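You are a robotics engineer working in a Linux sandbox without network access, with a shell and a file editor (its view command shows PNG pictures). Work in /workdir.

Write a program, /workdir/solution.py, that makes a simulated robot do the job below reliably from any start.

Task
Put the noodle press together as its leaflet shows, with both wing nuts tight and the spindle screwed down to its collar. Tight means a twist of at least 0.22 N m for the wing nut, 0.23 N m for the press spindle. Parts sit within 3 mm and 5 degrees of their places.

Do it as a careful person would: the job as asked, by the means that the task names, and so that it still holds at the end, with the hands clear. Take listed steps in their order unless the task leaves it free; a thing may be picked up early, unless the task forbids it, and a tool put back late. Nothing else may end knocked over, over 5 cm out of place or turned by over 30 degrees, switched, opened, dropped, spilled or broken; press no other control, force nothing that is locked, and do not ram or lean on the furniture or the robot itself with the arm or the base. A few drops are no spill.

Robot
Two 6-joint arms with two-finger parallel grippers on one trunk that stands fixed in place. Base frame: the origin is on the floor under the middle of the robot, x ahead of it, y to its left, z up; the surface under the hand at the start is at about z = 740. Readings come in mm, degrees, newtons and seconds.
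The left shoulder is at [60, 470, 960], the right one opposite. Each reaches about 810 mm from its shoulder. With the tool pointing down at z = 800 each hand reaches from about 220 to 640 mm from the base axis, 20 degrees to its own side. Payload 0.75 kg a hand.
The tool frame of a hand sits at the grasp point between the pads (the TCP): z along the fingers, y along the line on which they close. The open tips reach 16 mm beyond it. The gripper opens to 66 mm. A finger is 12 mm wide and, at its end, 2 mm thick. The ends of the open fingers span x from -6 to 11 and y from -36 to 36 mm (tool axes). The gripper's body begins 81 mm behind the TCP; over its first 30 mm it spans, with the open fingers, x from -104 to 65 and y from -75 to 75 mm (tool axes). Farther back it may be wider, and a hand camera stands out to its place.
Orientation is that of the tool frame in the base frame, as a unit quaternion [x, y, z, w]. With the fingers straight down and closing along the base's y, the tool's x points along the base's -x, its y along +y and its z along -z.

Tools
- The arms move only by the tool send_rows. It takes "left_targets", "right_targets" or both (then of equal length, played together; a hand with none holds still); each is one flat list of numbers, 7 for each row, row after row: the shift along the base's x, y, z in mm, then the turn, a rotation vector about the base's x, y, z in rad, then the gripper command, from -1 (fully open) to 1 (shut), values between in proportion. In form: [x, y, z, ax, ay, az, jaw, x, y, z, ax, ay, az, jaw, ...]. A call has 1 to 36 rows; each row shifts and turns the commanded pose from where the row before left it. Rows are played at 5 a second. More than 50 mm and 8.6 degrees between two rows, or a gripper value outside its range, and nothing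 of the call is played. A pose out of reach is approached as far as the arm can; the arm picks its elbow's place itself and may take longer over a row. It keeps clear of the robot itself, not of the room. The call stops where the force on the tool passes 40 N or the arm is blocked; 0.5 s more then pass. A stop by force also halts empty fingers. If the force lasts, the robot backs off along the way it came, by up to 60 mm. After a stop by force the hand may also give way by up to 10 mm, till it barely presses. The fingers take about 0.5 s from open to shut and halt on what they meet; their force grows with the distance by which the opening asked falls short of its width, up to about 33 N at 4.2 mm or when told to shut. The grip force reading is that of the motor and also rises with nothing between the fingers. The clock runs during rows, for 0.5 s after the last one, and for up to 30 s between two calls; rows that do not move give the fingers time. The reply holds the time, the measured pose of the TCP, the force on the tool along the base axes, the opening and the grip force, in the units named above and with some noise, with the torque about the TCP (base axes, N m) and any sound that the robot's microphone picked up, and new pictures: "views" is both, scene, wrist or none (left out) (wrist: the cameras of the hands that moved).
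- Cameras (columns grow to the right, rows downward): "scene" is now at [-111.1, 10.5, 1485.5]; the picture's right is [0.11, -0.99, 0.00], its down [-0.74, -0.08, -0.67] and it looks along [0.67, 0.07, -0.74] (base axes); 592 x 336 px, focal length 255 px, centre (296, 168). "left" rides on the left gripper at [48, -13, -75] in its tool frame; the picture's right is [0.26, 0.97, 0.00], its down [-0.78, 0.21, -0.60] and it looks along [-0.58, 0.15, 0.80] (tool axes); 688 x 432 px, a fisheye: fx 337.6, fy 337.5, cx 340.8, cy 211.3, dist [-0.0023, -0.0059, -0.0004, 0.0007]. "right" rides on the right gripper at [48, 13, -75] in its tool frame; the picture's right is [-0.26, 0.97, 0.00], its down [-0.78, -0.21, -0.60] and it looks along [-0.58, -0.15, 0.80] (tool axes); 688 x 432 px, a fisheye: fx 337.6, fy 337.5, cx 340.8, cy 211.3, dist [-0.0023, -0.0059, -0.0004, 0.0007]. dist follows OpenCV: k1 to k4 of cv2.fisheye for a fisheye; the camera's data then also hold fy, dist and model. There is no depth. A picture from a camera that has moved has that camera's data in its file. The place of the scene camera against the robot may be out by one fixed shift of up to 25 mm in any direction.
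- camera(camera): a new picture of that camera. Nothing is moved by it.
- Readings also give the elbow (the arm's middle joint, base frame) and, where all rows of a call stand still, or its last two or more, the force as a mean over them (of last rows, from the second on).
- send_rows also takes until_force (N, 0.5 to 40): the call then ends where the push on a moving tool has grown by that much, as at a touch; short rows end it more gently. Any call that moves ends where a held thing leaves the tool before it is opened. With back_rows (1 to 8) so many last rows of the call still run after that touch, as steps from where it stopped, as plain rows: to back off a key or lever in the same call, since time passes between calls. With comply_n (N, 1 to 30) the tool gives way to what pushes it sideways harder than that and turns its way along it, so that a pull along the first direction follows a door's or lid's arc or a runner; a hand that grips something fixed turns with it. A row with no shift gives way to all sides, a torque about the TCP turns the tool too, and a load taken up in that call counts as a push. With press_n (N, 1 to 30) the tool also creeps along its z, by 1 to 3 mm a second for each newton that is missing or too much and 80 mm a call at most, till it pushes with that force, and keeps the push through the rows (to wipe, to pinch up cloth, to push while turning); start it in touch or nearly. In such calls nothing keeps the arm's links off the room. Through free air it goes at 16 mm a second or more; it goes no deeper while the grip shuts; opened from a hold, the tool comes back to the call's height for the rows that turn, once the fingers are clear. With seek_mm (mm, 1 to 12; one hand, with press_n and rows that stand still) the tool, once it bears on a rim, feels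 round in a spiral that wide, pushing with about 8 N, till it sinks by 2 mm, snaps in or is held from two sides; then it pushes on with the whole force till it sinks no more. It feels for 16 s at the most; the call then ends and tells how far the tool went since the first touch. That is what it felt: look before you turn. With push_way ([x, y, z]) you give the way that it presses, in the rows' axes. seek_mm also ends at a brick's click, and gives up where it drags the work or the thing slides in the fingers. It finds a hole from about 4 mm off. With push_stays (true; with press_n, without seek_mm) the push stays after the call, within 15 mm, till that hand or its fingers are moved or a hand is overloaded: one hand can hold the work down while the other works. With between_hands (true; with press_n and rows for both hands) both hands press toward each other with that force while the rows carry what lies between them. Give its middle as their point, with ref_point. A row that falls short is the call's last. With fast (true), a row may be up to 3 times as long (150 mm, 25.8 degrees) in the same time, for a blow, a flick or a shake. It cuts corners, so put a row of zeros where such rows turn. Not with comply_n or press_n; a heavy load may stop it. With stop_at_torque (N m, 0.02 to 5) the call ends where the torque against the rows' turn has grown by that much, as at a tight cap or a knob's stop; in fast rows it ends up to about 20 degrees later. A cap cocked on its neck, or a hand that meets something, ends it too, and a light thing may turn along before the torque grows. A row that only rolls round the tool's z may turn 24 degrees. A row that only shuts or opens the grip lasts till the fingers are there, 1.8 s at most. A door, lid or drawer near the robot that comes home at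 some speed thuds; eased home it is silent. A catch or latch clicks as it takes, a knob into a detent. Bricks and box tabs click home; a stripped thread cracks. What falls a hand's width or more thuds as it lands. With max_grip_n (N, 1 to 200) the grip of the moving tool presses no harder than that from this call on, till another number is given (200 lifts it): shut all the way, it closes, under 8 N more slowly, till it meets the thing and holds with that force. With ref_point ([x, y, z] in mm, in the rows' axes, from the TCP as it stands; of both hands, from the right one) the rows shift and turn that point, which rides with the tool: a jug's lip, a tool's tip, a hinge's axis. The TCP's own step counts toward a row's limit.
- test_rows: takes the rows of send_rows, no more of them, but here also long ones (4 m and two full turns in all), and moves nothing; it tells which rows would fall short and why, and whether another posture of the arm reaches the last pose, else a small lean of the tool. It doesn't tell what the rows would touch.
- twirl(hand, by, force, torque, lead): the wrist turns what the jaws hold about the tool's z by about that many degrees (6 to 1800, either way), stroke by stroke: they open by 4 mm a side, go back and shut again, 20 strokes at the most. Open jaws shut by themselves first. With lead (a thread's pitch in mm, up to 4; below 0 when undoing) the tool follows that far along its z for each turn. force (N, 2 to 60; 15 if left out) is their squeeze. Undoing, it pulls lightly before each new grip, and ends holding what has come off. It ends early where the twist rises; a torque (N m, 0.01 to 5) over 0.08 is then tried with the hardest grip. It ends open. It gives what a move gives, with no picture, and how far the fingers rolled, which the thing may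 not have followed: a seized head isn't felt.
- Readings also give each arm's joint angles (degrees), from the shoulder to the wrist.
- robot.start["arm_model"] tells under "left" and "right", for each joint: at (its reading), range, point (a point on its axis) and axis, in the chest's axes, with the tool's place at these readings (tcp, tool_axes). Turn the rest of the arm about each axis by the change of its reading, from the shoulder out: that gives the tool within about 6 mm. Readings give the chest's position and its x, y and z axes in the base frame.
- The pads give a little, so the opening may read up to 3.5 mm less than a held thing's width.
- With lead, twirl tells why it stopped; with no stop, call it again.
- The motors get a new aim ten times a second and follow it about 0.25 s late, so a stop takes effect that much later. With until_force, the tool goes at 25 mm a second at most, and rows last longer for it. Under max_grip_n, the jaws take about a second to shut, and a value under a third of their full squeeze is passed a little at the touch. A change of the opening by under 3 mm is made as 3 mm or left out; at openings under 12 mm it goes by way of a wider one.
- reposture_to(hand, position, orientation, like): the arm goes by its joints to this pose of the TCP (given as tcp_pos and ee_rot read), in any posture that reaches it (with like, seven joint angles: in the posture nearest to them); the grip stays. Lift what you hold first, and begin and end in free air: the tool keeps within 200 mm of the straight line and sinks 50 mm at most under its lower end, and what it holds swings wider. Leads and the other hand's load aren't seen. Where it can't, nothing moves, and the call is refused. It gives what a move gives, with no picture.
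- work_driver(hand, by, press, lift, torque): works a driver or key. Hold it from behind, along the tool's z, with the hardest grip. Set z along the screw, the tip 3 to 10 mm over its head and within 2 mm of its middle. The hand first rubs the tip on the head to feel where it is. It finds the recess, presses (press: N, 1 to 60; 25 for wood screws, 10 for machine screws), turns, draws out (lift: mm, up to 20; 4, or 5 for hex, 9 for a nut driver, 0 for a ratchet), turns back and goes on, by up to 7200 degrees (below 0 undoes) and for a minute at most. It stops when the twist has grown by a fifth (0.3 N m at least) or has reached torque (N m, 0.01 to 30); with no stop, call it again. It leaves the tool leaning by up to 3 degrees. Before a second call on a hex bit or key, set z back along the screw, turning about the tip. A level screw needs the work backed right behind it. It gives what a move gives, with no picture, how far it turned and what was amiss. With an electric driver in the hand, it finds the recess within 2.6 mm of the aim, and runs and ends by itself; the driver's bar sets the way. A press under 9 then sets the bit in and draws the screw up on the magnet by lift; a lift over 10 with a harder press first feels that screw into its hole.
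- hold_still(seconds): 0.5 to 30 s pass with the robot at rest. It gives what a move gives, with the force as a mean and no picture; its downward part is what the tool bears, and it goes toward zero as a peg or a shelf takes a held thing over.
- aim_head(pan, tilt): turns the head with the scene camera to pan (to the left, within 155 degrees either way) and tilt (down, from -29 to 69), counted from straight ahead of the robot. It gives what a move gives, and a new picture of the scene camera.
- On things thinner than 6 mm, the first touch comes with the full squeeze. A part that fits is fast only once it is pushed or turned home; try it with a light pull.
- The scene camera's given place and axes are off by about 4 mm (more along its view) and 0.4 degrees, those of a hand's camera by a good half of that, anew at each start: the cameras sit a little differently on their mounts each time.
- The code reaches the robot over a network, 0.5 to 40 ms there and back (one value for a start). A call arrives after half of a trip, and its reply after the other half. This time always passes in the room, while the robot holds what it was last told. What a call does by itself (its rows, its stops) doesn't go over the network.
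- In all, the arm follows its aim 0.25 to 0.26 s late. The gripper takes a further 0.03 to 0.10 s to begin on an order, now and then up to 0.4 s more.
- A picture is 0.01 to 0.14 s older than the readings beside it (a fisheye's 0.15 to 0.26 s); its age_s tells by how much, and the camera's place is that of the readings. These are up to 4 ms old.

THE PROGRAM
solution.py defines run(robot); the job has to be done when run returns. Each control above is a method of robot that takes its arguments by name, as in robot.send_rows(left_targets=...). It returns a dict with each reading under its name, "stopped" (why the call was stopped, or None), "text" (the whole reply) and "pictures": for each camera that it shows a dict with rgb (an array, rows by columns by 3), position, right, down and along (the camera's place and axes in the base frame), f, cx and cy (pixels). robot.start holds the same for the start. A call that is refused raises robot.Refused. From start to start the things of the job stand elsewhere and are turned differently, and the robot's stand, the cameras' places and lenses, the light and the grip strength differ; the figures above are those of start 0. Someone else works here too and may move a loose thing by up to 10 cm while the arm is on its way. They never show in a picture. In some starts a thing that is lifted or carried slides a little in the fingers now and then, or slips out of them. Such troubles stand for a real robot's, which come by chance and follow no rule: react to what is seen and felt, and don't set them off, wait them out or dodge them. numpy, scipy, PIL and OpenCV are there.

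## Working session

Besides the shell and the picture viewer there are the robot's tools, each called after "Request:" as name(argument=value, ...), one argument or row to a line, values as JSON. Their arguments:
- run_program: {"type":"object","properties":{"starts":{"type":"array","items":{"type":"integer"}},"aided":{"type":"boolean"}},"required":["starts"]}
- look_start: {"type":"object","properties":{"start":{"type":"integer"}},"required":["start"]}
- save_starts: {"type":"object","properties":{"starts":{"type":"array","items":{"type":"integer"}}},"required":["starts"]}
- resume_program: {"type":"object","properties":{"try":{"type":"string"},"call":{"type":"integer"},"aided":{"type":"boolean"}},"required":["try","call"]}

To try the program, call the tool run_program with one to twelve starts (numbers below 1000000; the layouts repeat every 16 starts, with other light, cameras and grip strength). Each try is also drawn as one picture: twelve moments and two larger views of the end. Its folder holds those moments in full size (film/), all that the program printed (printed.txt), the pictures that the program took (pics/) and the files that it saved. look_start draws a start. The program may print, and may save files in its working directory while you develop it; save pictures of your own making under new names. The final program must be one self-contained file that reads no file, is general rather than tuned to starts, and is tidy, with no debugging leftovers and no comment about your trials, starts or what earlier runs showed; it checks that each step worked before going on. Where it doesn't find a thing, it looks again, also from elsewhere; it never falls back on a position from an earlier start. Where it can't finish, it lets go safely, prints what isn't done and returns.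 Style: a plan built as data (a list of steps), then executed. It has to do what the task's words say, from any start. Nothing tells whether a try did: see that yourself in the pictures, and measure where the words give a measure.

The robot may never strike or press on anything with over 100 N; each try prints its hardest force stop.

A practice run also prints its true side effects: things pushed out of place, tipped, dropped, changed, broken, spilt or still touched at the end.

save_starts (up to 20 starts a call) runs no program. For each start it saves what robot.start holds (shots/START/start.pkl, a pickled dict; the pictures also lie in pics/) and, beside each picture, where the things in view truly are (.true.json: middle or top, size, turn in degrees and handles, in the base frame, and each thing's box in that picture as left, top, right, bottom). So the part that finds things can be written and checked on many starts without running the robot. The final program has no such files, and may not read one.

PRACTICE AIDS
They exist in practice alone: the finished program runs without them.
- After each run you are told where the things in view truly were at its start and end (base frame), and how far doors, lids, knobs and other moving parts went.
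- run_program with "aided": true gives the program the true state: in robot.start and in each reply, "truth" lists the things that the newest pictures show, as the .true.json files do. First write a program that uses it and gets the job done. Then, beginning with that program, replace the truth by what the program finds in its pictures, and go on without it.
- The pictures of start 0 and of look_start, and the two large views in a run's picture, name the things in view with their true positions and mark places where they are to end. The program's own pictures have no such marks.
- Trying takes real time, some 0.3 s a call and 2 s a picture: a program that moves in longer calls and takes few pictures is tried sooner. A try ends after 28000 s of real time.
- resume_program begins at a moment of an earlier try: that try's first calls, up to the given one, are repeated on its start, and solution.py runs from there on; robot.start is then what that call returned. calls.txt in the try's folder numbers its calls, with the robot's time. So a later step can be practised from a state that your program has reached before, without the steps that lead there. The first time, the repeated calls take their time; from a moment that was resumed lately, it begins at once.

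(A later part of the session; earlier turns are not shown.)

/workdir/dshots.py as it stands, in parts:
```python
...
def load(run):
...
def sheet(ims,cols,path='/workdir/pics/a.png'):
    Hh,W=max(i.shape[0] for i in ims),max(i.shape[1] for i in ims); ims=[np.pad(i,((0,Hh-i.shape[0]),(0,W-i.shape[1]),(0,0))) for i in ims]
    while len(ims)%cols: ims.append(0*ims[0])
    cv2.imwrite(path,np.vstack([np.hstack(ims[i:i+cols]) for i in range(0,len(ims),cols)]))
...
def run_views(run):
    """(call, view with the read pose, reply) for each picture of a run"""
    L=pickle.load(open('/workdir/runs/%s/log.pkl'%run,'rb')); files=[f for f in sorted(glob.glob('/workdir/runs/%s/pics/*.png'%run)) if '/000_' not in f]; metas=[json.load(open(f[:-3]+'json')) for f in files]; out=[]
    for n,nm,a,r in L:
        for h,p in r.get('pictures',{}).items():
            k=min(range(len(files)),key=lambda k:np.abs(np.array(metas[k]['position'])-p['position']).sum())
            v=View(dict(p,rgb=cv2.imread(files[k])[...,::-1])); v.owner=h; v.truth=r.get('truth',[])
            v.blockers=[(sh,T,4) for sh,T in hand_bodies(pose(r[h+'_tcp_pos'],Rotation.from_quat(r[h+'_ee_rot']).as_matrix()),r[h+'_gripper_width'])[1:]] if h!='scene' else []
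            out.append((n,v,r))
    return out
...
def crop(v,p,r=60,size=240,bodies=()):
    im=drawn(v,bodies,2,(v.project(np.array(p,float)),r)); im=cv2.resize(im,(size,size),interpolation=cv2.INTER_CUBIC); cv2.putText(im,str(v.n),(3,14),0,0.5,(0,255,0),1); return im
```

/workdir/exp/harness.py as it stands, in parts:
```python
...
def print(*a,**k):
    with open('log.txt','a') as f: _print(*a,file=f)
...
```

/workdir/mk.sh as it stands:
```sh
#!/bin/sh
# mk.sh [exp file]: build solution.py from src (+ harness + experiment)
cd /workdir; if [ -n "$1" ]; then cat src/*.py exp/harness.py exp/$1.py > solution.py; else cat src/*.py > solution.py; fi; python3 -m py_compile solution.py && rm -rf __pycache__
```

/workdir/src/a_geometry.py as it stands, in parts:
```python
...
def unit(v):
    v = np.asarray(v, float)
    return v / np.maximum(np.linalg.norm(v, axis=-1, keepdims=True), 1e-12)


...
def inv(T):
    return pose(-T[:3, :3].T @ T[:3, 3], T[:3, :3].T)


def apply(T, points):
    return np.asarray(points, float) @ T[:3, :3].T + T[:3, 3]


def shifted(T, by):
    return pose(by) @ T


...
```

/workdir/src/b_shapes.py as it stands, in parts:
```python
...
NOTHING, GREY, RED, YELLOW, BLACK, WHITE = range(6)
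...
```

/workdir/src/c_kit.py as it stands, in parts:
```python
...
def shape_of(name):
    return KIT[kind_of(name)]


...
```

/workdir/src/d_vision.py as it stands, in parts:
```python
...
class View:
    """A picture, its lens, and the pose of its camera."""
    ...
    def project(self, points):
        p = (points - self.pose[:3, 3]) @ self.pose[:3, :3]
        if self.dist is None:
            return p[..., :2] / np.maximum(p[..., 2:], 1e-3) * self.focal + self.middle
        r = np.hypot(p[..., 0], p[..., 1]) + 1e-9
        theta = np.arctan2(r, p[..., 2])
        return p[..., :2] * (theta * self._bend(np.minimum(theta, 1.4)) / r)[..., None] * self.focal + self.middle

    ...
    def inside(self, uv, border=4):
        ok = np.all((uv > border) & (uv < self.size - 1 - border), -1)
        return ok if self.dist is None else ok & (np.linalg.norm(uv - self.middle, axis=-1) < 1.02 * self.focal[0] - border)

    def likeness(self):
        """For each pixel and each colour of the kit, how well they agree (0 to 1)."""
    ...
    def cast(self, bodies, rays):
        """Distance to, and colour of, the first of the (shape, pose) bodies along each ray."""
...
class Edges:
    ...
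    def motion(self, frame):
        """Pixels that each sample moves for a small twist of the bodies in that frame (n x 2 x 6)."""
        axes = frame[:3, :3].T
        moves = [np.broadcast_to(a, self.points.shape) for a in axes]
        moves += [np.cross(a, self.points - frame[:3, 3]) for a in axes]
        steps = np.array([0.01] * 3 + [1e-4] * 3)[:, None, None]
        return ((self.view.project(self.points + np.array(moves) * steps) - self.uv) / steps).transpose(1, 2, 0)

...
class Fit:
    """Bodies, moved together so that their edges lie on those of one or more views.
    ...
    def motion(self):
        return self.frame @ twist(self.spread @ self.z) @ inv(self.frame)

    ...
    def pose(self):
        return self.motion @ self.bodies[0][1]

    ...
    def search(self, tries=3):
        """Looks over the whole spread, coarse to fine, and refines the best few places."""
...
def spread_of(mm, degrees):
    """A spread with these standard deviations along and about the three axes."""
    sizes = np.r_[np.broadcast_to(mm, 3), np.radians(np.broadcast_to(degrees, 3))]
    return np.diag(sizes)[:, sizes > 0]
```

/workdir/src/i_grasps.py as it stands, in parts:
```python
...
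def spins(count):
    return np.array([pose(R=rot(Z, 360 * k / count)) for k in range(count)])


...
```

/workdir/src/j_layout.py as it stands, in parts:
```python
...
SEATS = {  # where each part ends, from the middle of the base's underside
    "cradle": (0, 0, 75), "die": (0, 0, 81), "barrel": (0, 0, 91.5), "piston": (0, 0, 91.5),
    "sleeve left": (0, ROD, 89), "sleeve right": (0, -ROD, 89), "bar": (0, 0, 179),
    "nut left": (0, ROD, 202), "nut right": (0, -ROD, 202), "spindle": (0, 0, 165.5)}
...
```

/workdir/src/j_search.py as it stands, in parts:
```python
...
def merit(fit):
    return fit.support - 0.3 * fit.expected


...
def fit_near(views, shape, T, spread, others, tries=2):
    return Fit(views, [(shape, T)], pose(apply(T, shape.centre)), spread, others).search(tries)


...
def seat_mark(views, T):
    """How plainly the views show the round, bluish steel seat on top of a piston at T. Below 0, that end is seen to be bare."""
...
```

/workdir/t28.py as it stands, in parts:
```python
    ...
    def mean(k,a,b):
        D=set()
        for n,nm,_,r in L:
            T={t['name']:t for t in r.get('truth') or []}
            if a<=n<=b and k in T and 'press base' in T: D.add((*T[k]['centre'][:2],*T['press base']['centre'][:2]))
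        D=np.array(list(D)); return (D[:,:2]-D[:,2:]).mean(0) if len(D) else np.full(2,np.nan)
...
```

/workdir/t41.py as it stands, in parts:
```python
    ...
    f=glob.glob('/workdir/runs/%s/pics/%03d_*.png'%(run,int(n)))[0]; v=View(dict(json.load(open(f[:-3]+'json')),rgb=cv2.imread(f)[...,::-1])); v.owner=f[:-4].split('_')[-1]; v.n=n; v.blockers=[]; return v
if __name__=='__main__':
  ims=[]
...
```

Request:
run_program(
  starts=[1054,1030,1067],
  aided=true,
)

```text
start 1054: the program ran to its end; ended at 155 s after 37 calls; force stops 0; side effects: none; picture: runs/069_start1054/film.png
truly, at the start (base frame, mm): cradle plate middle [385.0, 322.0, 759.0], turned -85.0 degrees; noodle die middle [326.0, 77.0, 760.0], turned -18.0 degrees; press barrel middle [531.0, 398.0, 777.0], turned -179.0 degrees; piston middle [622.0, 334.0, 781.0], turned 162.0 degrees; spacer sleeve middle [577.0, -207.0, 807.0], turned -90.0 degrees; spacer sleeve middle [577.0, -257.0, 807.0], turned -90.0 degrees; cross bar middle [554.0, 266.0, 760.0], turned 81.0 degrees; wing nut middle [460.0, -389.0, 750.0], turned 97.0 degrees; wing nut middle [399.0, -45.0, 761.0], turned -86.0 degrees; press spindle middle [577.0, -315.0, 803.0], turned 0.0 degrees; press base middle [507.0, -10.0, 857.0], turned -90.0 degrees; noodle press board middle [507.0, -10.0, 746.0], turned -90.0 degrees
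truly, at the end (base frame, mm): cradle plate middle [385.0, 322.0, 759.0], turned -85.0 degrees; noodle die middle [326.0, 77.0, 760.0], turned -18.0 degrees; press barrel middle [531.0, 398.0, 777.0], turned -179.0 degrees; piston middle [622.0, 334.0, 781.0], turned 162.0 degrees; spacer sleeve middle [577.0, -207.0, 807.0], turned -90.0 degrees; spacer sleeve middle [577.0, -257.0, 807.0], turned -90.0 degrees; cross bar middle [554.0, 266.0, 760.0], turned 81.0 degrees; wing nut middle [460.0, -389.0, 750.0], turned 97.0 degrees; wing nut middle [399.0, -45.0, 761.0], turned -86.0 degrees; press spindle middle [577.0, -315.0, 803.0], turned 0.0 degrees; drying stand middle [577.0, -265.0, 775.0], turned -90.0 degrees
0 piston 7 at[622 335 781] t0 err[ 0.4  0.7 -0.2] y162 t0
1 piston 6 at[622 335 781] t0 err[ 0.3  0.7 -0.1] y162 t0
real 256 s, cpu 86, calls 37, 306 MB

start 1030: the program ran to its end; ended at 163 s after 39 calls; force stops 0; side effects: none; picture: runs/069_start1030/film.png
truly, at the start (base frame, mm): cradle plate middle [392.0, 190.0, 759.0], turned -90.0 degrees; noodle die middle [638.0, 237.0, 764.0], turned 146.0 degrees; press barrel middle [524.0, 344.0, 777.0], turned 110.0 degrees; piston middle [562.0, 265.0, 781.0], turned -90.0 degrees; spacer sleeve middle [577.0, -257.0, 807.0], turned -90.0 degrees; spacer sleeve middle [577.0, -307.0, 807.0], turned -90.0 degrees; cross bar middle [482.0, 190.0, 760.0], turned -90.0 degrees; press spindle middle [577.0, -365.0, 803.0], turned 0.0 degrees; press base middle [507.0, -60.0, 857.0], turned -90.0 degrees; noodle press board middle [507.0, -60.0, 746.0], turned -90.0 degrees
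truly, at the end (base frame, mm): cradle plate middle [392.0, 190.0, 759.0], turned -90.0 degrees; noodle die middle [638.0, 237.0, 764.0], turned 146.0 degrees; press barrel middle [524.0, 344.0, 777.0], turned 110.0 degrees; piston middle [562.0, 265.0, 781.0], turned -90.0 degrees; spacer sleeve middle [577.0, -257.0, 807.0], turned -90.0 degrees; spacer sleeve middle [577.0, -307.0, 807.0], turned -90.0 degrees; cross bar middle [482.0, 190.0, 760.0], turned -90.0 degrees; wing nut middle [674.0, -343.0, 761.0], turned 84.0 degrees; wing nut middle [648.0, -251.0, 761.0], turned 172.0 degrees; press spindle middle [577.0, -365.0, 803.0], turned 0.0 degrees; drying stand middle [577.0, -315.0, 775.0], turned -90.0 degrees
0 piston 7 at[563 265 781] t0 err[ 0.8  0.  -0.2] y-90 t0
1 piston 8 at[563 265 781] t0 err[ 0.7 -0.4 -0.2] y-90 t0
real 265 s, cpu 83, calls 39, 309 MB

start 1067: the program ran to its end; ended at 174 s after 44 calls; force stops 0; side effects: none; picture: runs/069_start1067/film.png
truly, at the start (base frame, mm): cradle plate middle [323.0, 373.0, 759.0], turned 95.0 degrees; noodle die middle [304.0, 92.0, 764.0], turned -161.0 degrees; press barrel middle [568.0, 408.0, 789.0], turned -42.0 degrees; piston middle [397.0, 515.0, 760.0], turned -176.0 degrees; spacer sleeve middle [527.0, -107.0, 807.0], turned -90.0 degrees; spacer sleeve middle [527.0, -157.0, 807.0], turned -90.0 degrees; cross bar middle [432.0, 340.0, 760.0], turned -90.0 degrees; wing nut middle [427.0, -45.0, 761.0], turned 176.0 degrees; wing nut middle [281.0, -47.0, 750.0], turned 60.0 degrees; press base middle [457.0, 90.0, 857.0], turned -90.0 degrees; noodle press board middle [457.0, 90.0, 746.0], turned -90.0 degrees; drying stand middle [527.0,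 -165.0, 775.0], turned -90.0 degrees; staff t-shirt middle [624.0, 623.0, 784.0], its own corners (two of the hem, then the upper outer ends) [[530.0, 614.0, 744.0], [634.0, 642.0, 742.0], [543.0, 493.0, 752.0], [554.0, 682.0, 741.0]], the middle of its top edge [735.0, 590.0, 745.0], 12% lying open; noodle press leaflet middle [757.0, 39.0, 873.0], turned -86.0 degrees
truly, at the end (base frame, mm): cradle plate middle [350.0, 312.0, 759.0], turned 95.0 degrees; noodle die middle [304.0, 92.0, 764.0], turned -161.0 degrees; press barrel middle [568.0, 408.0, 789.0], turned -42.0 degrees; piston middle [397.0, 515.0, 760.0], turned -176.0 degrees; spacer sleeve middle [527.0, -107.0, 807.0], turned -90.0 degrees; spacer sleeve middle [527.0, -157.0, 807.0], turned -90.0 degrees; cross bar middle [432.0, 340.0, 760.0], turned -90.0 degrees; wing nut middle [424.0, -45.0, 760.0], turned 176.0 degrees; wing nut middle [281.0, -47.0, 750.0], turned 60.0 degrees; press spindle middle [527.0, -215.0, 803.0], turned 0.0 degrees; drying stand middle [527.0, -165.0, 775.0], turned -90.0 degrees
0 piston 10 at[399 511 761] t90 err[ 1.5 -4.   0.6] y-176 t91
1 piston 10 at[398 513 761] t90 err[ 0.8 -2.   0.5] y-176 t91
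real 280 s, cpu 96, calls 44, 304 MB
```

```bash
cd /workdir; ./mk.sh; cp solution.py old/solution_final4.py; rm -rf old/src_final4; cp -r src old/src_final4; grep -n "truth\|pickle\|open(" solution.py
```

```text
(no output)
```

Request:
run_program(
  starts=[1073,1070,1075,1078,1080,1084],
)

```text
start 1073: the program ran to its end; ended at 2559 s after 954 calls; force stops 0; side effects: none; picture: runs/070_start1073/film.png
truly, at the start (base frame, mm): cradle plate middle [242.0, 340.0, 759.0], turned -90.0 degrees; noodle die middle [419.0, 301.0, 764.0], turned 91.0 degrees; press barrel middle [332.0, 516.0, 765.0], turned -6.0 degrees; piston middle [467.0, 412.0, 781.0], turned 126.0 degrees; spacer sleeve middle [427.0, -107.0, 807.0], turned -90.0 degrees; spacer sleeve middle [427.0, -157.0, 807.0], turned -90.0 degrees; cross bar middle [332.0, 340.0, 760.0], turned -90.0 degrees; wing nut middle [240.0, -21.0, 761.0], turned 90.0 degrees; wing nut middle [329.0, -55.0, 761.0], turned 120.0 degrees; press spindle middle [427.0, -215.0, 803.0], turned 0.0 degrees; press base middle [357.0, 90.0, 857.0], turned -90.0 degrees; noodle press board middle [357.0, 90.0, 746.0], turned -90.0 degrees; drying stand middle [427.0, -165.0, 775.0], turned -90.0 degrees; noodle press leaflet middle [653.0, 194.0, 873.0], turned -88.0 degrees; staff t-shirt middle [524.0, 622.0, 784.0], its own corners (two of the hem, then the upper outer ends) [[430.0, 614.0, 744.0], [535.0, 641.0, 742.0], [444.0, 493.0, 752.0], [454.0, 682.0, 741.0]], the middle of its top edge [635.0, 590.0, 745.0], 12% lying open
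truly, at the end (base frame, mm): cradle plate middle [358.0, 90.0, 834.0], turned 90.0 degrees; noodle die middle [358.0, 89.0, 845.0], turned 59.0 degrees; press barrel middle [358.0, 90.0, 881.0], turned 162.0 degrees; piston middle [358.0, 91.0, 872.0], turned -122.0 degrees; spacer sleeve middle [357.0, 161.0, 886.0], turned 102.0 degrees; spacer sleeve middle [358.0, 21.0, 886.0], turned 63.0 degrees; cross bar middle [356.0, 91.0, 939.0], turned -90.0 degrees; wing nut middle [357.0, 160.0, 958.0], turned -68.0 degrees; wing nut middle [357.0, 20.0, 958.0], turned 109.0 degrees; press spindle middle [356.0, 91.0, 950.0], turned 89.0 degrees; drying stand middle [427.0, -166.0, 775.0], turned -90.0 degrees; staff t-shirt middle [524.0, 622.0, 784.0], its own corners (two of the hem, then the upper outer ends) [[430.0, 614.0, 744.0], [535.0, 641.0, 742.0], [444.0, 493.0, 752.0], [454.0, 682.0, 741.0]], the middle of its top edge [635.0, 590.0, 745.0], 12% lying open; press base middle [357.0, 90.0, 857.0], turned -90.0 degrees
Done: find the press.
Done: find the parts.
Done: fetch parts that will be hard to reach.
Done: slide the cradle plate down the rods.
Done: set the die in the cradle, cup up.
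Done: stand the barrel in the die.
Done: drop the piston into the barrel, seat up.
Done: see that the barrel stands in the middle.
Setback at 'put the first sleeve on its rod': the sleeve left has slipped out of the fingers.
Done: put the first sleeve on its rod.
Done: put the second sleeve on its rod.
Done: lay the cross bar on the sleeves.
The nut left is down, and took a twist of 0.39 N m.
Done: screw the first wing nut tight.
Setback at 'screw the second wing nut tight': the nut right has slipped out of the fingers.
The nut right is down, and took a twist of 0.42 N m.
Done: screw the second wing nut tight.
The spindle is down, and took a twist of 0.66 N m.
Done: screw the spindle down to its collar.

start 1070: the program ran to its end; ended at 2757 s after 1007 calls; force stops 0; side effects: none; picture: runs/070_start1070/film.png
truly, at the start (base frame, mm): cradle plate middle [385.0, 322.0, 759.0], turned -85.0 degrees; noodle die middle [326.0, 77.0, 760.0], turned -17.0 degrees; press barrel middle [531.0, 398.0, 777.0], turned -179.0 degrees; piston middle [622.0, 334.0, 781.0], turned 162.0 degrees; spacer sleeve middle [577.0, -207.0, 807.0], turned -90.0 degrees; spacer sleeve middle [577.0, -257.0, 807.0], turned -90.0 degrees; cross bar middle [554.0, 266.0, 760.0], turned 81.0 degrees; wing nut middle [399.0, -45.0, 761.0], turned -86.0 degrees; press spindle middle [577.0, -315.0, 803.0], turned 0.0 degrees; press base middle [507.0, -10.0, 857.0], turned -90.0 degrees; noodle press board middle [507.0, -10.0, 746.0], turned -90.0 degrees; drying stand middle [577.0, -265.0, 775.0], turned -90.0 degrees
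truly, at the end (base frame, mm): cradle plate middle [507.0, -10.0, 834.0], turned 90.0 degrees; noodle die middle [507.0, -11.0, 845.0], turned 133.0 degrees; press barrel middle [507.0, -11.0, 881.0], turned -119.0 degrees; piston middle [508.0, -11.0, 872.0], turned 117.0 degrees; spacer sleeve middle [507.0, 61.0, 886.0], turned -76.0 degrees; spacer sleeve middle [506.0, -79.0, 886.0], turned -101.0 degrees; cross bar middle [506.0, -9.0, 939.0], turned 90.0 degrees; wing nut middle [506.0, -80.0, 958.0], turned 66.0 degrees; wing nut middle [506.0, 60.0, 958.0], turned -12.0 degrees; press spindle middle [506.0, -9.0, 950.0], turned 45.0 degrees; drying stand middle [577.0, -265.0, 775.0], turned -90.0 degrees
Done: find the press.
Done: find the parts.
Done: fetch parts that will be hard to reach.
Setback at 'slide the cradle plate down the rods': the cradle is not where it was.
Done: slide the cradle plate down the rods.
Done: set the die in the cradle, cup up.
Done: stand the barrel in the die.
Done: drop the piston into the barrel, seat up.
Done: see that the barrel stands in the middle.
Done: put the first sleeve on its rod.
Done: put the second sleeve on its rod.
Done: lay the cross bar on the sleeves.
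The nut left is down, and took a twist of 0.46 N m.
Done: screw the first wing nut tight.
Setback at 'screw the second wing nut tight': the nut right has slipped out of the fingers.
The nut right is down, and took a twist of 0.46 N m.
Done: screw the second wing nut tight.
The spindle is down, and took a twist of 0.59 N m.
Done: screw the spindle down to its collar.

start 1075: the program ran to its end; ended at 2592 s after 997 calls; force stops 0; side effects: none; picture: runs/070_start1075/film.png
truly, at the start (base frame, mm): cradle plate middle [276.0, 287.0, 759.0], turned -110.0 degrees; noodle die middle [256.0, -68.0, 764.0], turned 1.0 degrees; press barrel middle [443.0, 227.0, 789.0], turned -15.0 degrees; piston middle [438.0, 337.0, 781.0], turned 103.0 degrees; spacer sleeve middle [477.0, -207.0, 807.0], turned -90.0 degrees; spacer sleeve middle [477.0, -257.0, 807.0], turned -90.0 degrees; cross bar middle [375.0, 318.0, 760.0], turned 86.0 degrees; wing nut middle [221.0, 31.0, 748.0], turned -109.0 degrees; wing nut middle [394.0, -243.0, 761.0], turned -118.0 degrees; press spindle middle [477.0, -315.0, 803.0], turned 0.0 degrees; press base middle [407.0, -10.0, 857.0], turned -90.0 degrees; noodle press board middle [407.0, -10.0, 746.0], turned -90.0 degrees; drying stand middle [477.0, -265.0, 775.0], turned -90.0 degrees; noodle press leaflet middle [722.0, -21.0, 873.0], turned -91.0 degrees; staff t-shirt middle [574.0, 522.0, 784.0], its own corners (two of the hem, then the upper outer ends) [[480.0, 514.0, 744.0], [585.0, 541.0, 742.0], [494.0, 393.0, 752.0], [504.0, 582.0, 741.0]], the middle of its top edge [685.0, 490.0, 745.0], 12% lying open
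truly, at the end (base frame, mm): cradle plate middle [407.0, -10.0, 834.0], turned 90.0 degrees; noodle die middle [407.0, -11.0, 845.0], turned -54.0 degrees; press barrel middle [406.0, -11.0, 881.0], turned -98.0 degrees; piston middle [407.0, -10.0, 872.0], turned 130.0 degrees; spacer sleeve middle [407.0, 61.0, 886.0], turned -15.0 degrees; spacer sleeve middle [406.0, -80.0, 886.0], turned 46.0 degrees; cross bar middle [406.0, -11.0, 939.0], turned -90.0 degrees; wing nut middle [407.0, 60.0, 958.0], turned -49.0 degrees; wing nut middle [406.0, -80.0, 958.0], turned 82.0 degrees; press spindle middle [406.0, -11.0, 950.0], turned 60.0 degrees; drying stand middle [476.0, -266.0, 775.0], turned -90.0 degrees; staff t-shirt middle [574.0, 522.0, 784.0], its own corners (two of the hem, then the upper outer ends) [[480.0, 514.0, 744.0], [585.0, 541.0, 742.0], [494.0, 393.0, 752.0], [504.0, 582.0, 741.0]], the middle of its top edge [685.0, 490.0, 745.0], 12% lying open
Done: find the press.
Done: find the parts.
Done: fetch parts that will be hard to reach.
Done: slide the cradle plate down the rods.
Setback at 'set the die in the cradle, cup up': the die has slipped out of the fingers.
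Done: set the die in the cradle, cup up.
Setback at 'stand the barrel in the die': the barrel has slipped out of the fingers.
Done: stand the barrel in the die.
Done: drop the piston into the barrel, seat up.
Done: see that the barrel stands in the middle.
Done: put the first sleeve on its rod.
Done: put the second sleeve on its rod.
Done: lay the cross bar on the sleeves.
Setback at 'screw the first wing nut tight': the nut left has slipped out of the fingers.
The nut left is down, and took a twist of 0.42 N m.
Done: screw the first wing nut tight.
The nut right is down, and took a twist of 0.44 N m.
Done: screw the second wing nut tight.
The spindle is down, and took a twist of 0.56 N m.
Done: screw the spindle down to its collar.

start 1078: the program ran to its end; ended at 2594 s after 1036 calls; force stops 0; side effects: none; picture: runs/070_start1078/film.png
truly, at the start (base frame, mm): cradle plate middle [392.0, 190.0, 759.0], turned -90.0 degrees; noodle die middle [638.0, 237.0, 764.0], turned 146.0 degrees; press barrel middle [524.0, 344.0, 777.0], turned 110.0 degrees; piston middle [562.0, 265.0, 781.0], turned -90.0 degrees; spacer sleeve middle [577.0, -257.0, 807.0], turned -90.0 degrees; spacer sleeve middle [577.0, -307.0, 807.0], turned -90.0 degrees; cross bar middle [482.0, 190.0, 760.0], turned -90.0 degrees; press spindle middle [577.0, -365.0, 803.0], turned 0.0 degrees; press base middle [507.0, -60.0, 857.0], turned -90.0 degrees; noodle press board middle [507.0, -60.0, 746.0], turned -90.0 degrees
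truly, at the end (base frame, mm): cradle plate middle [507.0, -61.0, 834.0], turned -90.0 degrees; noodle die middle [507.0, -62.0, 845.0], turned -30.0 degrees; press barrel middle [506.0, -62.0, 881.0], turned 131.0 degrees; piston middle [507.0, -61.0, 872.0], turned -44.0 degrees; spacer sleeve middle [508.0, 10.0, 886.0], turned -61.0 degrees; spacer sleeve middle [507.0, -130.0, 886.0], turned 44.0 degrees; cross bar middle [506.0, -60.0, 939.0], turned -90.0 degrees; wing nut middle [507.0, -130.0, 958.0], turned 99.0 degrees; wing nut middle [507.0, 10.0, 958.0], turned -64.0 degrees; press spindle middle [506.0, -60.0, 950.0], turned 45.0 degrees; drying stand middle [576.0, -316.0, 775.0], turned -89.0 degrees
Done: find the press.
Done: find the parts.
Done: fetch parts that will be hard to reach.
Done: slide the cradle plate down the rods.
Setback at 'set the die in the cradle, cup up': the die is not where it was.
Done: set the die in the cradle, cup up.
Done: stand the barrel in the die.
Done: drop the piston into the barrel, seat up.
Done: see that the barrel stands in the middle.
Done: put the first sleeve on its rod.
Done: put the second sleeve on its rod.
Done: lay the cross bar on the sleeves.
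The nut left is down, and took a twist of 0.53 N m.
Done: screw the first wing nut tight.
The nut right is down, and took a twist of 0.58 N m.
Done: screw the second wing nut tight.
The spindle is down, and took a twist of 0.46 N m.
Done: screw the spindle down to its collar.

start 1080: the program ran to its end; ended at 2424 s after 906 calls; force stops 0; side effects: none; picture: runs/070_start1080/film.png
truly, at the start (base frame, mm): cradle plate middle [292.0, 140.0, 759.0], turned -90.0 degrees; noodle die middle [537.0, 38.0, 764.0], turned -10.0 degrees; press barrel middle [484.0, 134.0, 789.0], turned 24.0 degrees; piston middle [477.0, 240.0, 781.0], turned -105.0 degrees; spacer sleeve middle [477.0, -307.0, 807.0], turned -90.0 degrees; spacer sleeve middle [477.0, -357.0, 807.0], turned -90.0 degrees; cross bar middle [382.0, 140.0, 760.0], turned -90.0 degrees; wing nut middle [412.0, -310.0, 761.0], turned -55.0 degrees; wing nut middle [504.0, -188.0, 761.0], turned -52.0 degrees; press spindle middle [477.0, -415.0, 803.0], turned 0.0 degrees; press base middle [407.0, -110.0, 857.0], turned -90.0 degrees; noodle press board middle [407.0, -110.0, 746.0], turned -90.0 degrees; drying stand middle [477.0, -365.0, 775.0], turned -90.0 degrees; noodle press leaflet middle [707.0, -94.0, 873.0], turned -90.0 degrees; staff t-shirt middle [574.0, 422.0, 784.0], its own corners (two of the hem, then the upper outer ends) [[480.0, 414.0, 744.0], [584.0, 441.0, 742.0], [493.0, 293.0, 752.0], [504.0, 482.0, 741.0]], the middle of its top edge [685.0, 390.0, 745.0], 12% lying open
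truly, at the end (base frame, mm): cradle plate middle [408.0, -110.0, 834.0], turned 90.0 degrees; noodle die middle [407.0, -111.0, 845.0], turned 154.0 degrees; press barrel middle [407.0, -112.0, 881.0], turned 10.0 degrees; piston middle [406.0, -111.0, 872.0], turned 148.0 degrees; spacer sleeve middle [407.0, -39.0, 886.0], turned 178.0 degrees; spacer sleeve middle [406.0, -180.0, 886.0], turned 165.0 degrees; cross bar middle [407.0, -110.0, 939.0], turned -90.0 degrees; wing nut middle [407.0, -180.0, 958.0], turned 142.0 degrees; wing nut middle [407.0, -40.0, 958.0], turned 29.0 degrees; press spindle middle [407.0, -110.0, 950.0], turned -55.0 degrees; drying stand middle [474.0, -366.0, 775.0], turned -89.0 degrees; staff t-shirt middle [574.0, 422.0, 784.0], its own corners (two of the hem, then the upper outer ends) [[480.0, 414.0, 744.0], [584.0, 441.0, 742.0], [493.0, 293.0, 752.0], [504.0, 482.0, 741.0]], the middle of its top edge [685.0, 390.0, 745.0], 12% lying open; folded staff t-shirt middle [407.0, 681.0, 769.0], turned -89.0 degrees; folded staff t-shirt middle [402.0, 675.0, 750.0], turned -91.0 degrees; press base middle [407.0, -110.0, 857.0], turned -90.0 degrees
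Done: find the press.
Done: find the parts.
Done: fetch parts that will be hard to reach.
Setback at 'slide the cradle plate down the rods': the cradle is not where it was.
Done: slide the cradle plate down the rods.
Done: set the die in the cradle, cup up.
Done: stand the barrel in the die.
Done: drop the piston into the barrel, seat up.
Done: see that the barrel stands in the middle.
Done: put the first sleeve on its rod.
Done: put the second sleeve on its rod.
Done: lay the cross bar on the sleeves.
The nut left is down, and took a twist of 0.48 N m.
Done: screw the first wing nut tight.
The nut right is down, and took a twist of 0.39 N m.
Done: screw the second wing nut tight.
The spindle is down, and took a twist of 0.40 N m.
Done: screw the spindle down to its collar.

start 1084: the program ran to its end; ended at 4221 s after 1365 calls; force stops 0; side effects: none; picture: runs/070_start1084/film.png
truly, at the start (base frame, mm): cradle plate middle [292.0, 240.0, 759.0], turned -90.0 degrees; noodle die middle [539.0, 111.0, 764.0], turned -5.0 degrees; press barrel middle [452.0, 218.0, 789.0], turned 53.0 degrees; piston middle [437.0, 424.0, 760.0], turned -4.0 degrees; spacer sleeve middle [477.0, -207.0, 807.0], turned -90.0 degrees; spacer sleeve middle [477.0, -257.0, 807.0], turned -90.0 degrees; cross bar middle [477.0, 291.0, 760.0], turned -1.0 degrees; wing nut middle [364.0, -188.0, 761.0], turned -166.0 degrees; wing nut middle [313.0, -94.0, 761.0], turned -64.0 degrees; press spindle middle [477.0, -315.0, 803.0], turned 0.0 degrees; press base middle [407.0, -10.0, 857.0], turned -90.0 degrees; noodle press board middle [407.0, -10.0, 746.0], turned -90.0 degrees; staff t-shirt middle [574.0, 522.0, 784.0], its own corners (two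 of the hem, then the upper outer ends) [[480.0, 514.0, 744.0], [585.0, 541.0, 742.0], [494.0, 393.0, 752.0], [504.0, 582.0, 741.0]], the middle of its top edge [685.0, 490.0, 745.0], 12% lying open; drying stand middle [477.0, -265.0, 775.0], turned -90.0 degrees; noodle press leaflet middle [732.0, -23.0, 873.0], turned -87.0 degrees
truly, at the end (base frame, mm): cradle plate middle [407.0, -11.0, 834.0], turned 90.0 degrees; noodle die middle [406.0, -10.0, 845.0], turned 77.0 degrees; press barrel middle [407.0, -10.0, 881.0], turned -125.0 degrees; piston middle [407.0, -10.0, 872.0], turned -157.0 degrees; spacer sleeve middle [407.0, 60.0, 886.0], turned 16.0 degrees; spacer sleeve middle [406.0, -80.0, 886.0], turned 44.0 degrees; cross bar middle [406.0, -9.0, 939.0], turned -90.0 degrees; wing nut middle [406.0, -80.0, 958.0], turned 112.0 degrees; wing nut middle [407.0, 60.0, 958.0], turned 51.0 degrees; press spindle middle [406.0, -9.0, 950.0], turned 60.0 degrees; drying stand middle [477.0, -265.0, 775.0], turned -90.0 degrees; staff t-shirt middle [574.0, 522.0, 784.0], its own corners (two of the hem, then the upper outer ends) [[480.0, 514.0, 744.0], [585.0, 541.0, 742.0], [494.0, 393.0, 752.0], [504.0, 582.0, 741.0]], the middle of its top edge [685.0, 490.0, 745.0], 12% lying open
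Done: find the press.
Done: find the parts.
Done: fetch parts that will be hard to reach.
Setback at 'slide the cradle plate down the rods': the cradle has slipped out of the fingers.
Done: slide the cradle plate down the rods.
Done: set the die in the cradle, cup up.
Done: stand the barrel in the die.
Setback at 'drop the piston into the barrel, seat up': the fingers missed the piston.
Setback at 'drop the piston into the barrel, seat up': the piston is nowhere to be seen.
Setback at 'drop the piston into the barrel, seat up': the piston is nowhere to be seen.
Setback at 'drop the piston into the barrel, seat up': the fingers missed the piston.
Setback at 'drop the piston into the barrel, seat up': the piston is not where it was.
Setback at 'drop the piston into the barrel, seat up': the piston is not where it was.
Setback at 'drop the piston into the barrel, seat up': the fingers missed the piston.
Done: drop the piston into the barrel, seat up.
Done: see that the barrel stands in the middle.
Done: put the first sleeve on its rod.
Done: put the second sleeve on its rod.
Done: lay the cross bar on the sleeves.
The nut left is down, and took a twist of 0.43 N m.
Done: screw the first wing nut tight.
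The nut right is down, and took a twist of 0.55 N m.
Done: screw the second wing nut tight.
The spindle is down, and took a twist of 0.45 N m.
Done: screw the spindle down to its collar.
```

View /workdir/runs/070_start1084/film.png

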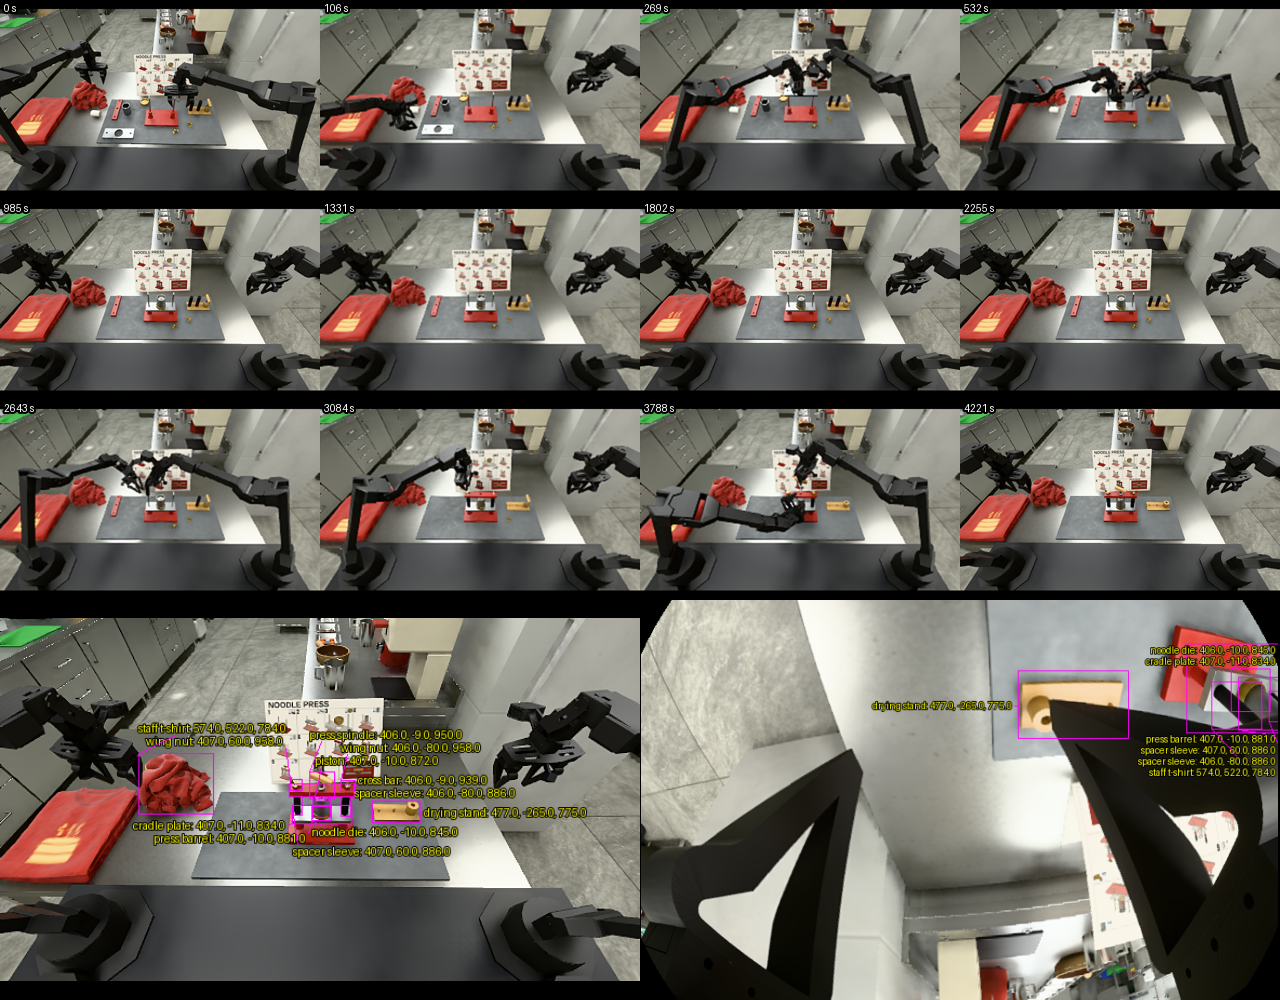

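```bash
cd /workdir; ls runs/070_start1084; ls runs/070_start1084/pics | wc -l; head -5 runs/070_start1084/calls.txt | cut -c1-250; ls runs/070_start1084/pics | grep scene.png; cat rp.py
```

```text
calls.txt
film
film.png
pics
printed.txt
solution.py
618
1 2.1 s send_rows
2 5.5 s send_rows
3 6.5 s aim_head
4 10.1 s send_rows
5 10.8 s send_rows
000_scene.png
004_scene.png
033_scene.png
068_scene.png
310_scene.png
347_scene.png
372_scene.png
397_scene.png
438_scene.png
463_scene.png
488_scene.png
533_scene.png
566_scene.png
614_scene.png
649_scene.png
685_scene.png
"""rp.py RUN x y z radius n n n..: crops of a plain run's pictures round a point"""
import sys,json,glob
exec(open('/workdir/dshots.py').read())
run=sys.argv[1]; p=np.array(list(map(float,sys.argv[2:5]))); r=int(sys.argv[5]); ims=[]
for n in sys.argv[6:]:
    f=glob.glob('/workdir/runs/%s/pics/%03d_*.png'%(run,int(n)))[0]; v=View(dict(json.load(open(f[:-3]+'json')),rgb=cv2.imread(f)[...,::-1])); v.owner=f[:-4].split('_')[-1]; v.n=n
    ims.append(crop(v,p,r,320))
sheet(ims,4)
```

```bash
cd /workdir; awk '$2>560 && $2<1000' runs/070_start1084/calls.txt | awk 'NR%12==0'; python3 - <<'E'
import glob,cv2,numpy as np,json
exec(open('/workdir/dshots.py').read())
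fs=[f for f in sorted(glob.glob('/workdir/runs/070_start1084/pics/*.png'),key=lambda f:int(f.split('/')[-1].split('_')[0])) if 255<=int(f.split('/')[-1].split('_')[0])<=335]
ims=[]
for f in fs:
    im=cv2.imread(f); im=im if 'scene' in f else im[::-1,::-1]
    im=cv2.resize(im,(344,216)); cv2.putText(im,f.split('/')[-1][:-4],(3,14),0,0.5,(0,255,0),1); ims.append(im)
print(len(ims)); sheet(ims,6)
E
```

```text
188 600.3 s send_rows
200 647.4 s send_rows
212 672.6 s send_rows
224 708.3 s send_rows
236 755.7 s send_rows
248 790.5 s send_rows
260 836.5 s send_rows
272 893.9 s send_rows
284 923.5 s send_rows
296 972.3 s send_rows
25
```

View /workdir/pics/a.png

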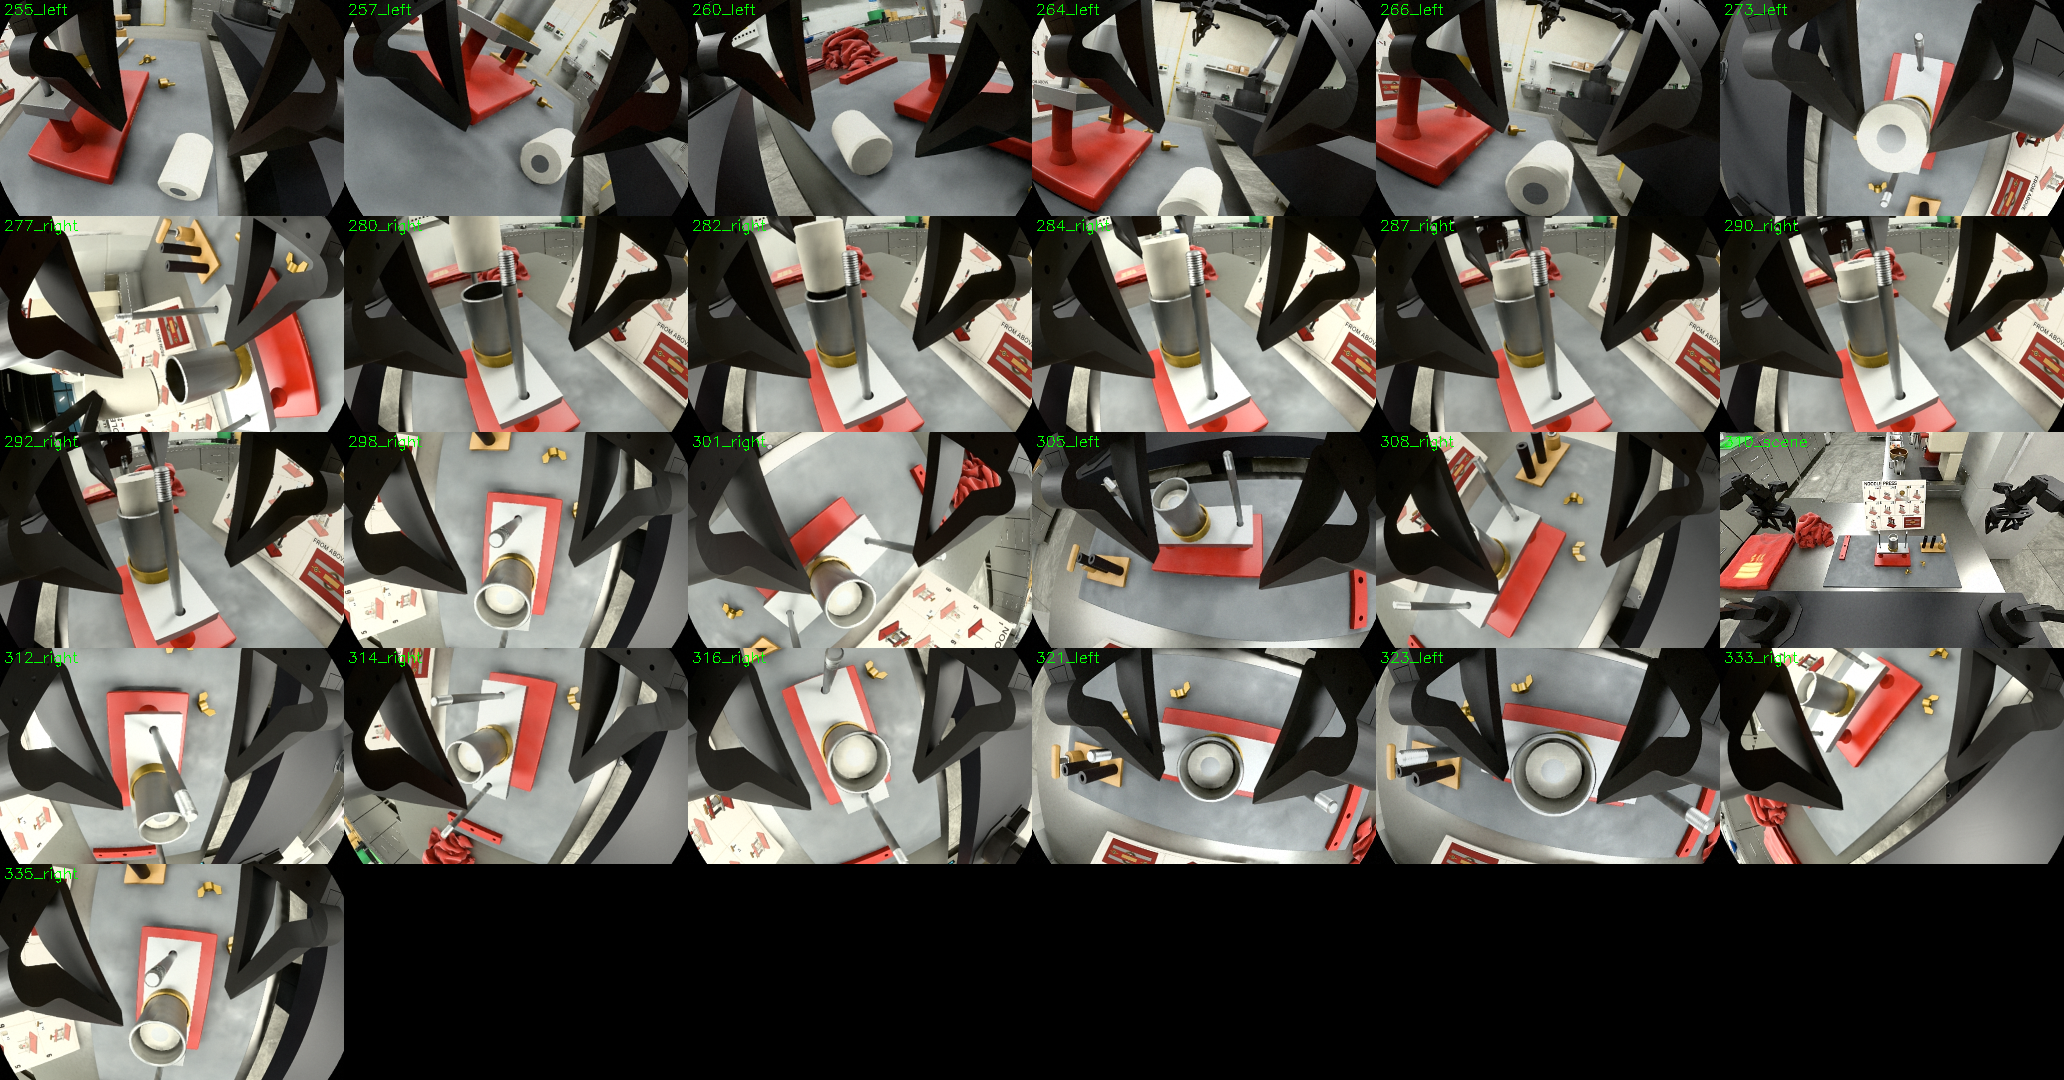

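```bash
cd /workdir; grep -n -i "piston\|barrel\|shows" src/c_kit.py src/i_grasps.py src/j_layout.py; cat > t52.py <<'E'
exec(open('/workdir/dshots.py').read())
import re
def probe(v,seat,others):
    """colours where the piston's top would be"""
    ring=spins(16)[:,:3,0]; P=apply(seat,np.vstack([r*ring for r in (10,12,14)])+58*Z)
    rays=unit(P-v.pose[:3,3]); d=np.linalg.norm(P-v.pose[:3,3],axis=1)
    ok=v.inside(v.project(P))&(v.cast([*others,*v.blockers],rays)[0]>d)
    if ok.sum()<3: return int(ok.sum()),
    c,r=np.rint(v.project(P[ok])).astype(int).T
    return int(ok.sum()),np.median(v.rgb[r,c],0).astype(int),np.percentile(v.rgb[r,c].min(1),[10,90]).astype(int),round(float(v.likeness()[r,c,WHITE].mean()),2)
out=[]
if __name__=='__main__':
  run='070_start1084'; B=pose((407,-10,752))
  bodies=[(shape_of('base'),B)]+[(shape_of(k),B@pose(SEATS[k])) for k in ('cradle','die','barrel')]
  ims=[]
  for f in sorted(glob.glob('/workdir/runs/%s/pics/*.png'%run)):
    n=int(f.split('/')[-1].split('_')[0])
    if not 296<n<720 or 'scene' in f: continue
    v=View(dict(json.load(open(f[:-3]+'json')),rgb=cv2.imread(f)[...,::-1])); v.owner=f[:-4].split('_')[-1]; v.n=n; v.blockers=[]
    e=v.pose[:3,3]-apply(B@pose(SEATS['piston']),58*Z)
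    if unit(e)[2]<0.88 or np.linalg.norm(e)>230: continue
    fit=Fit([v],bodies,pose(apply(B,100*Z)),spread_of(10,2),[]).search(4)
    fit=Fit([v],[(s,fit.motion@T) for s,T in bodies],pose(apply(B,100*Z)),spread_of(3,1),[]).search(2)
    b=fit_near([v],shape_of('barrel'),fit.pose@pose(SEATS['barrel']),spread_of(1.5,0.5),[(s,fit.pose@inv(B)@T) for s,T in bodies[:3]])
    seat=b.pose@pose(np.subtract(SEATS['piston'],SEATS['barrel'])); others=[(s,fit.pose@inv(B)@T) for s,T in bodies[:3]]+[(shape_of('barrel'),b.pose)]
    F=[fit_near([v],shape_of('piston'),shifted(seat,r*Z),spread_of((0.8,0.8,2.5),(2,2,0.5)),others) for r in np.r_[0,42:80:7]]
    k=max(range(1,len(F)),key=lambda k:merit(F[k]))
    print(n,'el%.0f'%np.degrees(np.arcsin(unit(e)[2])),'base %.2f barrel %.2f'%(fit.share,b.share),'seated %.2f/%.0f'%(F[0].share,merit(F[0])),'up%d %.2f/%.0f'%(k,F[k].share,merit(F[k])),'mark %.3f'%seat_mark([v],seat),probe(v,seat,others),flush=True)
    ims.append(crop(v,apply(seat,58*Z),70,280,[(shape_of('barrel'),b.pose)]))
    out.append((f,n,seat,others[-1][1],fit.pose,fit.share,b.share))
  pickle.dump(out,open('/workdir/p1084.pkl','wb'))
  sheet(ims[:18],6)
E
timeout 280 python3 t52.py
```

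```text
src/c_kit.py:48:    "barrel": Shape().drum(24.4, 0, 75, GREY, bore=(21.8, 0, 75)),
src/c_kit.py:49:    "piston": Shape().drum(20.4, 0, 57.5, WHITE),
src/i_grasps.py:36:    elevations: from how high it is best seen going in, and once it is in; shows: the least share of its edges that then show;
src/i_grasps.py:40:    def __init__(self, kind, grasps, turns, entry, elevations, shows, slack, start=10, falls=(0, 0), span=0, length=0, rests=(),
src/i_grasps.py:45:        self.start, self.shows, self.rests, self.topples, self.reach = start, shows, [UPRIGHT, *rests], list(topples), reach
src/i_grasps.py:56:                   turns=2, entry=135, start=7, elevations=(10, 30), shows=0.4, slack=0.3, falls=(0, 100), span=ROD, topples=[rot(Y, 45)], sink=2.5),
src/i_grasps.py:60:                turns=24, entry=8, elevations=(22, 30), shows=0.3, slack=0.4, topples=[rot(X, 70)]),
src/i_grasps.py:61:    "barrel": dict(grasps=[pinches([(0, 0, 63, 0), (0, 0, 50, 0.1)], 48.8, 66, range(0, 91, 10))],
src/i_grasps.py:62:                   turns=24, entry=15.5, elevations=(20, 30), shows=0.38, slack=1.0, length=75, rests=[ON_SIDE]),
src/i_grasps.py:63:    "piston": dict(grasps=[pinches([(0, 0, 52, 0)], 41, 58, range(0, 91, 10)),
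src/i_grasps.py:66:                   turns=24, entry=75, elevations=(18, 58), shows=0.33, slack=0.6, falls=(36, 42), rests=[ON_SIDE]),
src/i_grasps.py:68:                   turns=24, entry=121, elevations=(10, 30), shows=0.45, slack=0.6, falls=(0, 30), length=90, rests=[ON_SIDE]),
src/i_grasps.py:71:                turns=2, entry=31, start=7, elevations=(10, 25), shows=0.38, slack=0.3, span=ROD, topples=[rot(Y, 50)], sink=2.5, reach=610),
src/i_grasps.py:74:                turns=2, entry=8, start=7.5, elevations=(12, 20), shows=0.32, slack=0.3, falls=(0, 2), rests=[ON_SIDE], sink=7),
src/i_grasps.py:77:                    turns=2, entry=29.5, elevations=(25, 20), shows=0.32, slack=0.3, falls=(0, 10), rests=[rot(Y, 91)]),
src/j_layout.py:6:    "cradle": (0, 0, 75), "die": (0, 0, 81), "barrel": (0, 0, 91.5), "piston": (0, 0, 91.5),
316 el71 base 0.61 barrel 0.59 seated 0.43/10 up1 0.30/1 mark 0.049 (48, array([232, 230, 209]), array([184, 218]), 0.99)
321 el79 base 0.38 barrel 0.51 seated 0.20/-7 up1 0.85/75 mark 0.076 (48, array([187, 188, 178]), array([121, 202]), 0.92)
323 el77 base 0.38 barrel 0.71 seated 0.45/17 up1 0.78/66 mark 0.068 (48, array([189, 191, 178]), array([140, 195]), 0.97)
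365 el73 base 0.56 barrel 0.63 seated 0.19/-4 up1 0.40/13 mark 0.095 (48, array([159, 159, 150]), array([110, 177]), 0.85)
454 el73 base 0.56 barrel 0.65 seated 0.35/5 up1 0.42/14 mark 0.087 (48, array([173, 175, 164]), array([127, 191]), 0.92)
536 el70 base 0.58 barrel 0.56 seated 0.45/11 up1 0.37/11 mark 0.048 (48, array([240, 239, 217]), array([187, 227]), 0.99)
538 el70 base 0.52 barrel 0.53 seated 0.23/-3 up1 0.44/21 mark 0.046 (48, array([232, 229, 209]), array([182, 218]), 1.0)
541 el85 base 0.65 barrel 0.59 seated 0.23/-4 up1 0.68/46 mark 0.072 (48, array([201, 202, 190]), array([157, 202]), 0.99)
543 el85 base 0.61 barrel 0.69 seated 0.25/-2 up1 0.65/47 mark 0.138 (48, array([139, 138, 128]), array([ 84, 152]), 0.63)
651 el68 base 0.55 barrel 0.54 seated 0.16/-11 up1 0.13/-23 mark 0.128 (48, array([143, 141, 126]), array([ 85, 170]), 0.64)
653 el69 base 0.47 barrel 0.55 seated 0.55/13 up1 0.62/37 mark 0.053 (48, array([237, 236, 215]), array([200, 221]), 1.0)
696 el77 base 0.49 barrel 0.48 seated 0.63/37 up1 0.33/4 mark 0.047 (48, array([239, 237, 215]), array([194, 222]), 1.0)
708 el83 base 0.61 barrel 0.56 seated 0.23/-5 up1 0.64/45 mark 0.070 (48, array([185, 187, 173]), array([139, 194]), 0.96)
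710 el81 base 0.63 barrel 0.55 seated 0.20/-7 up1 0.44/20 mark 0.197 (48, array([115, 116, 106]), array([ 75, 120]), 0.39)
```

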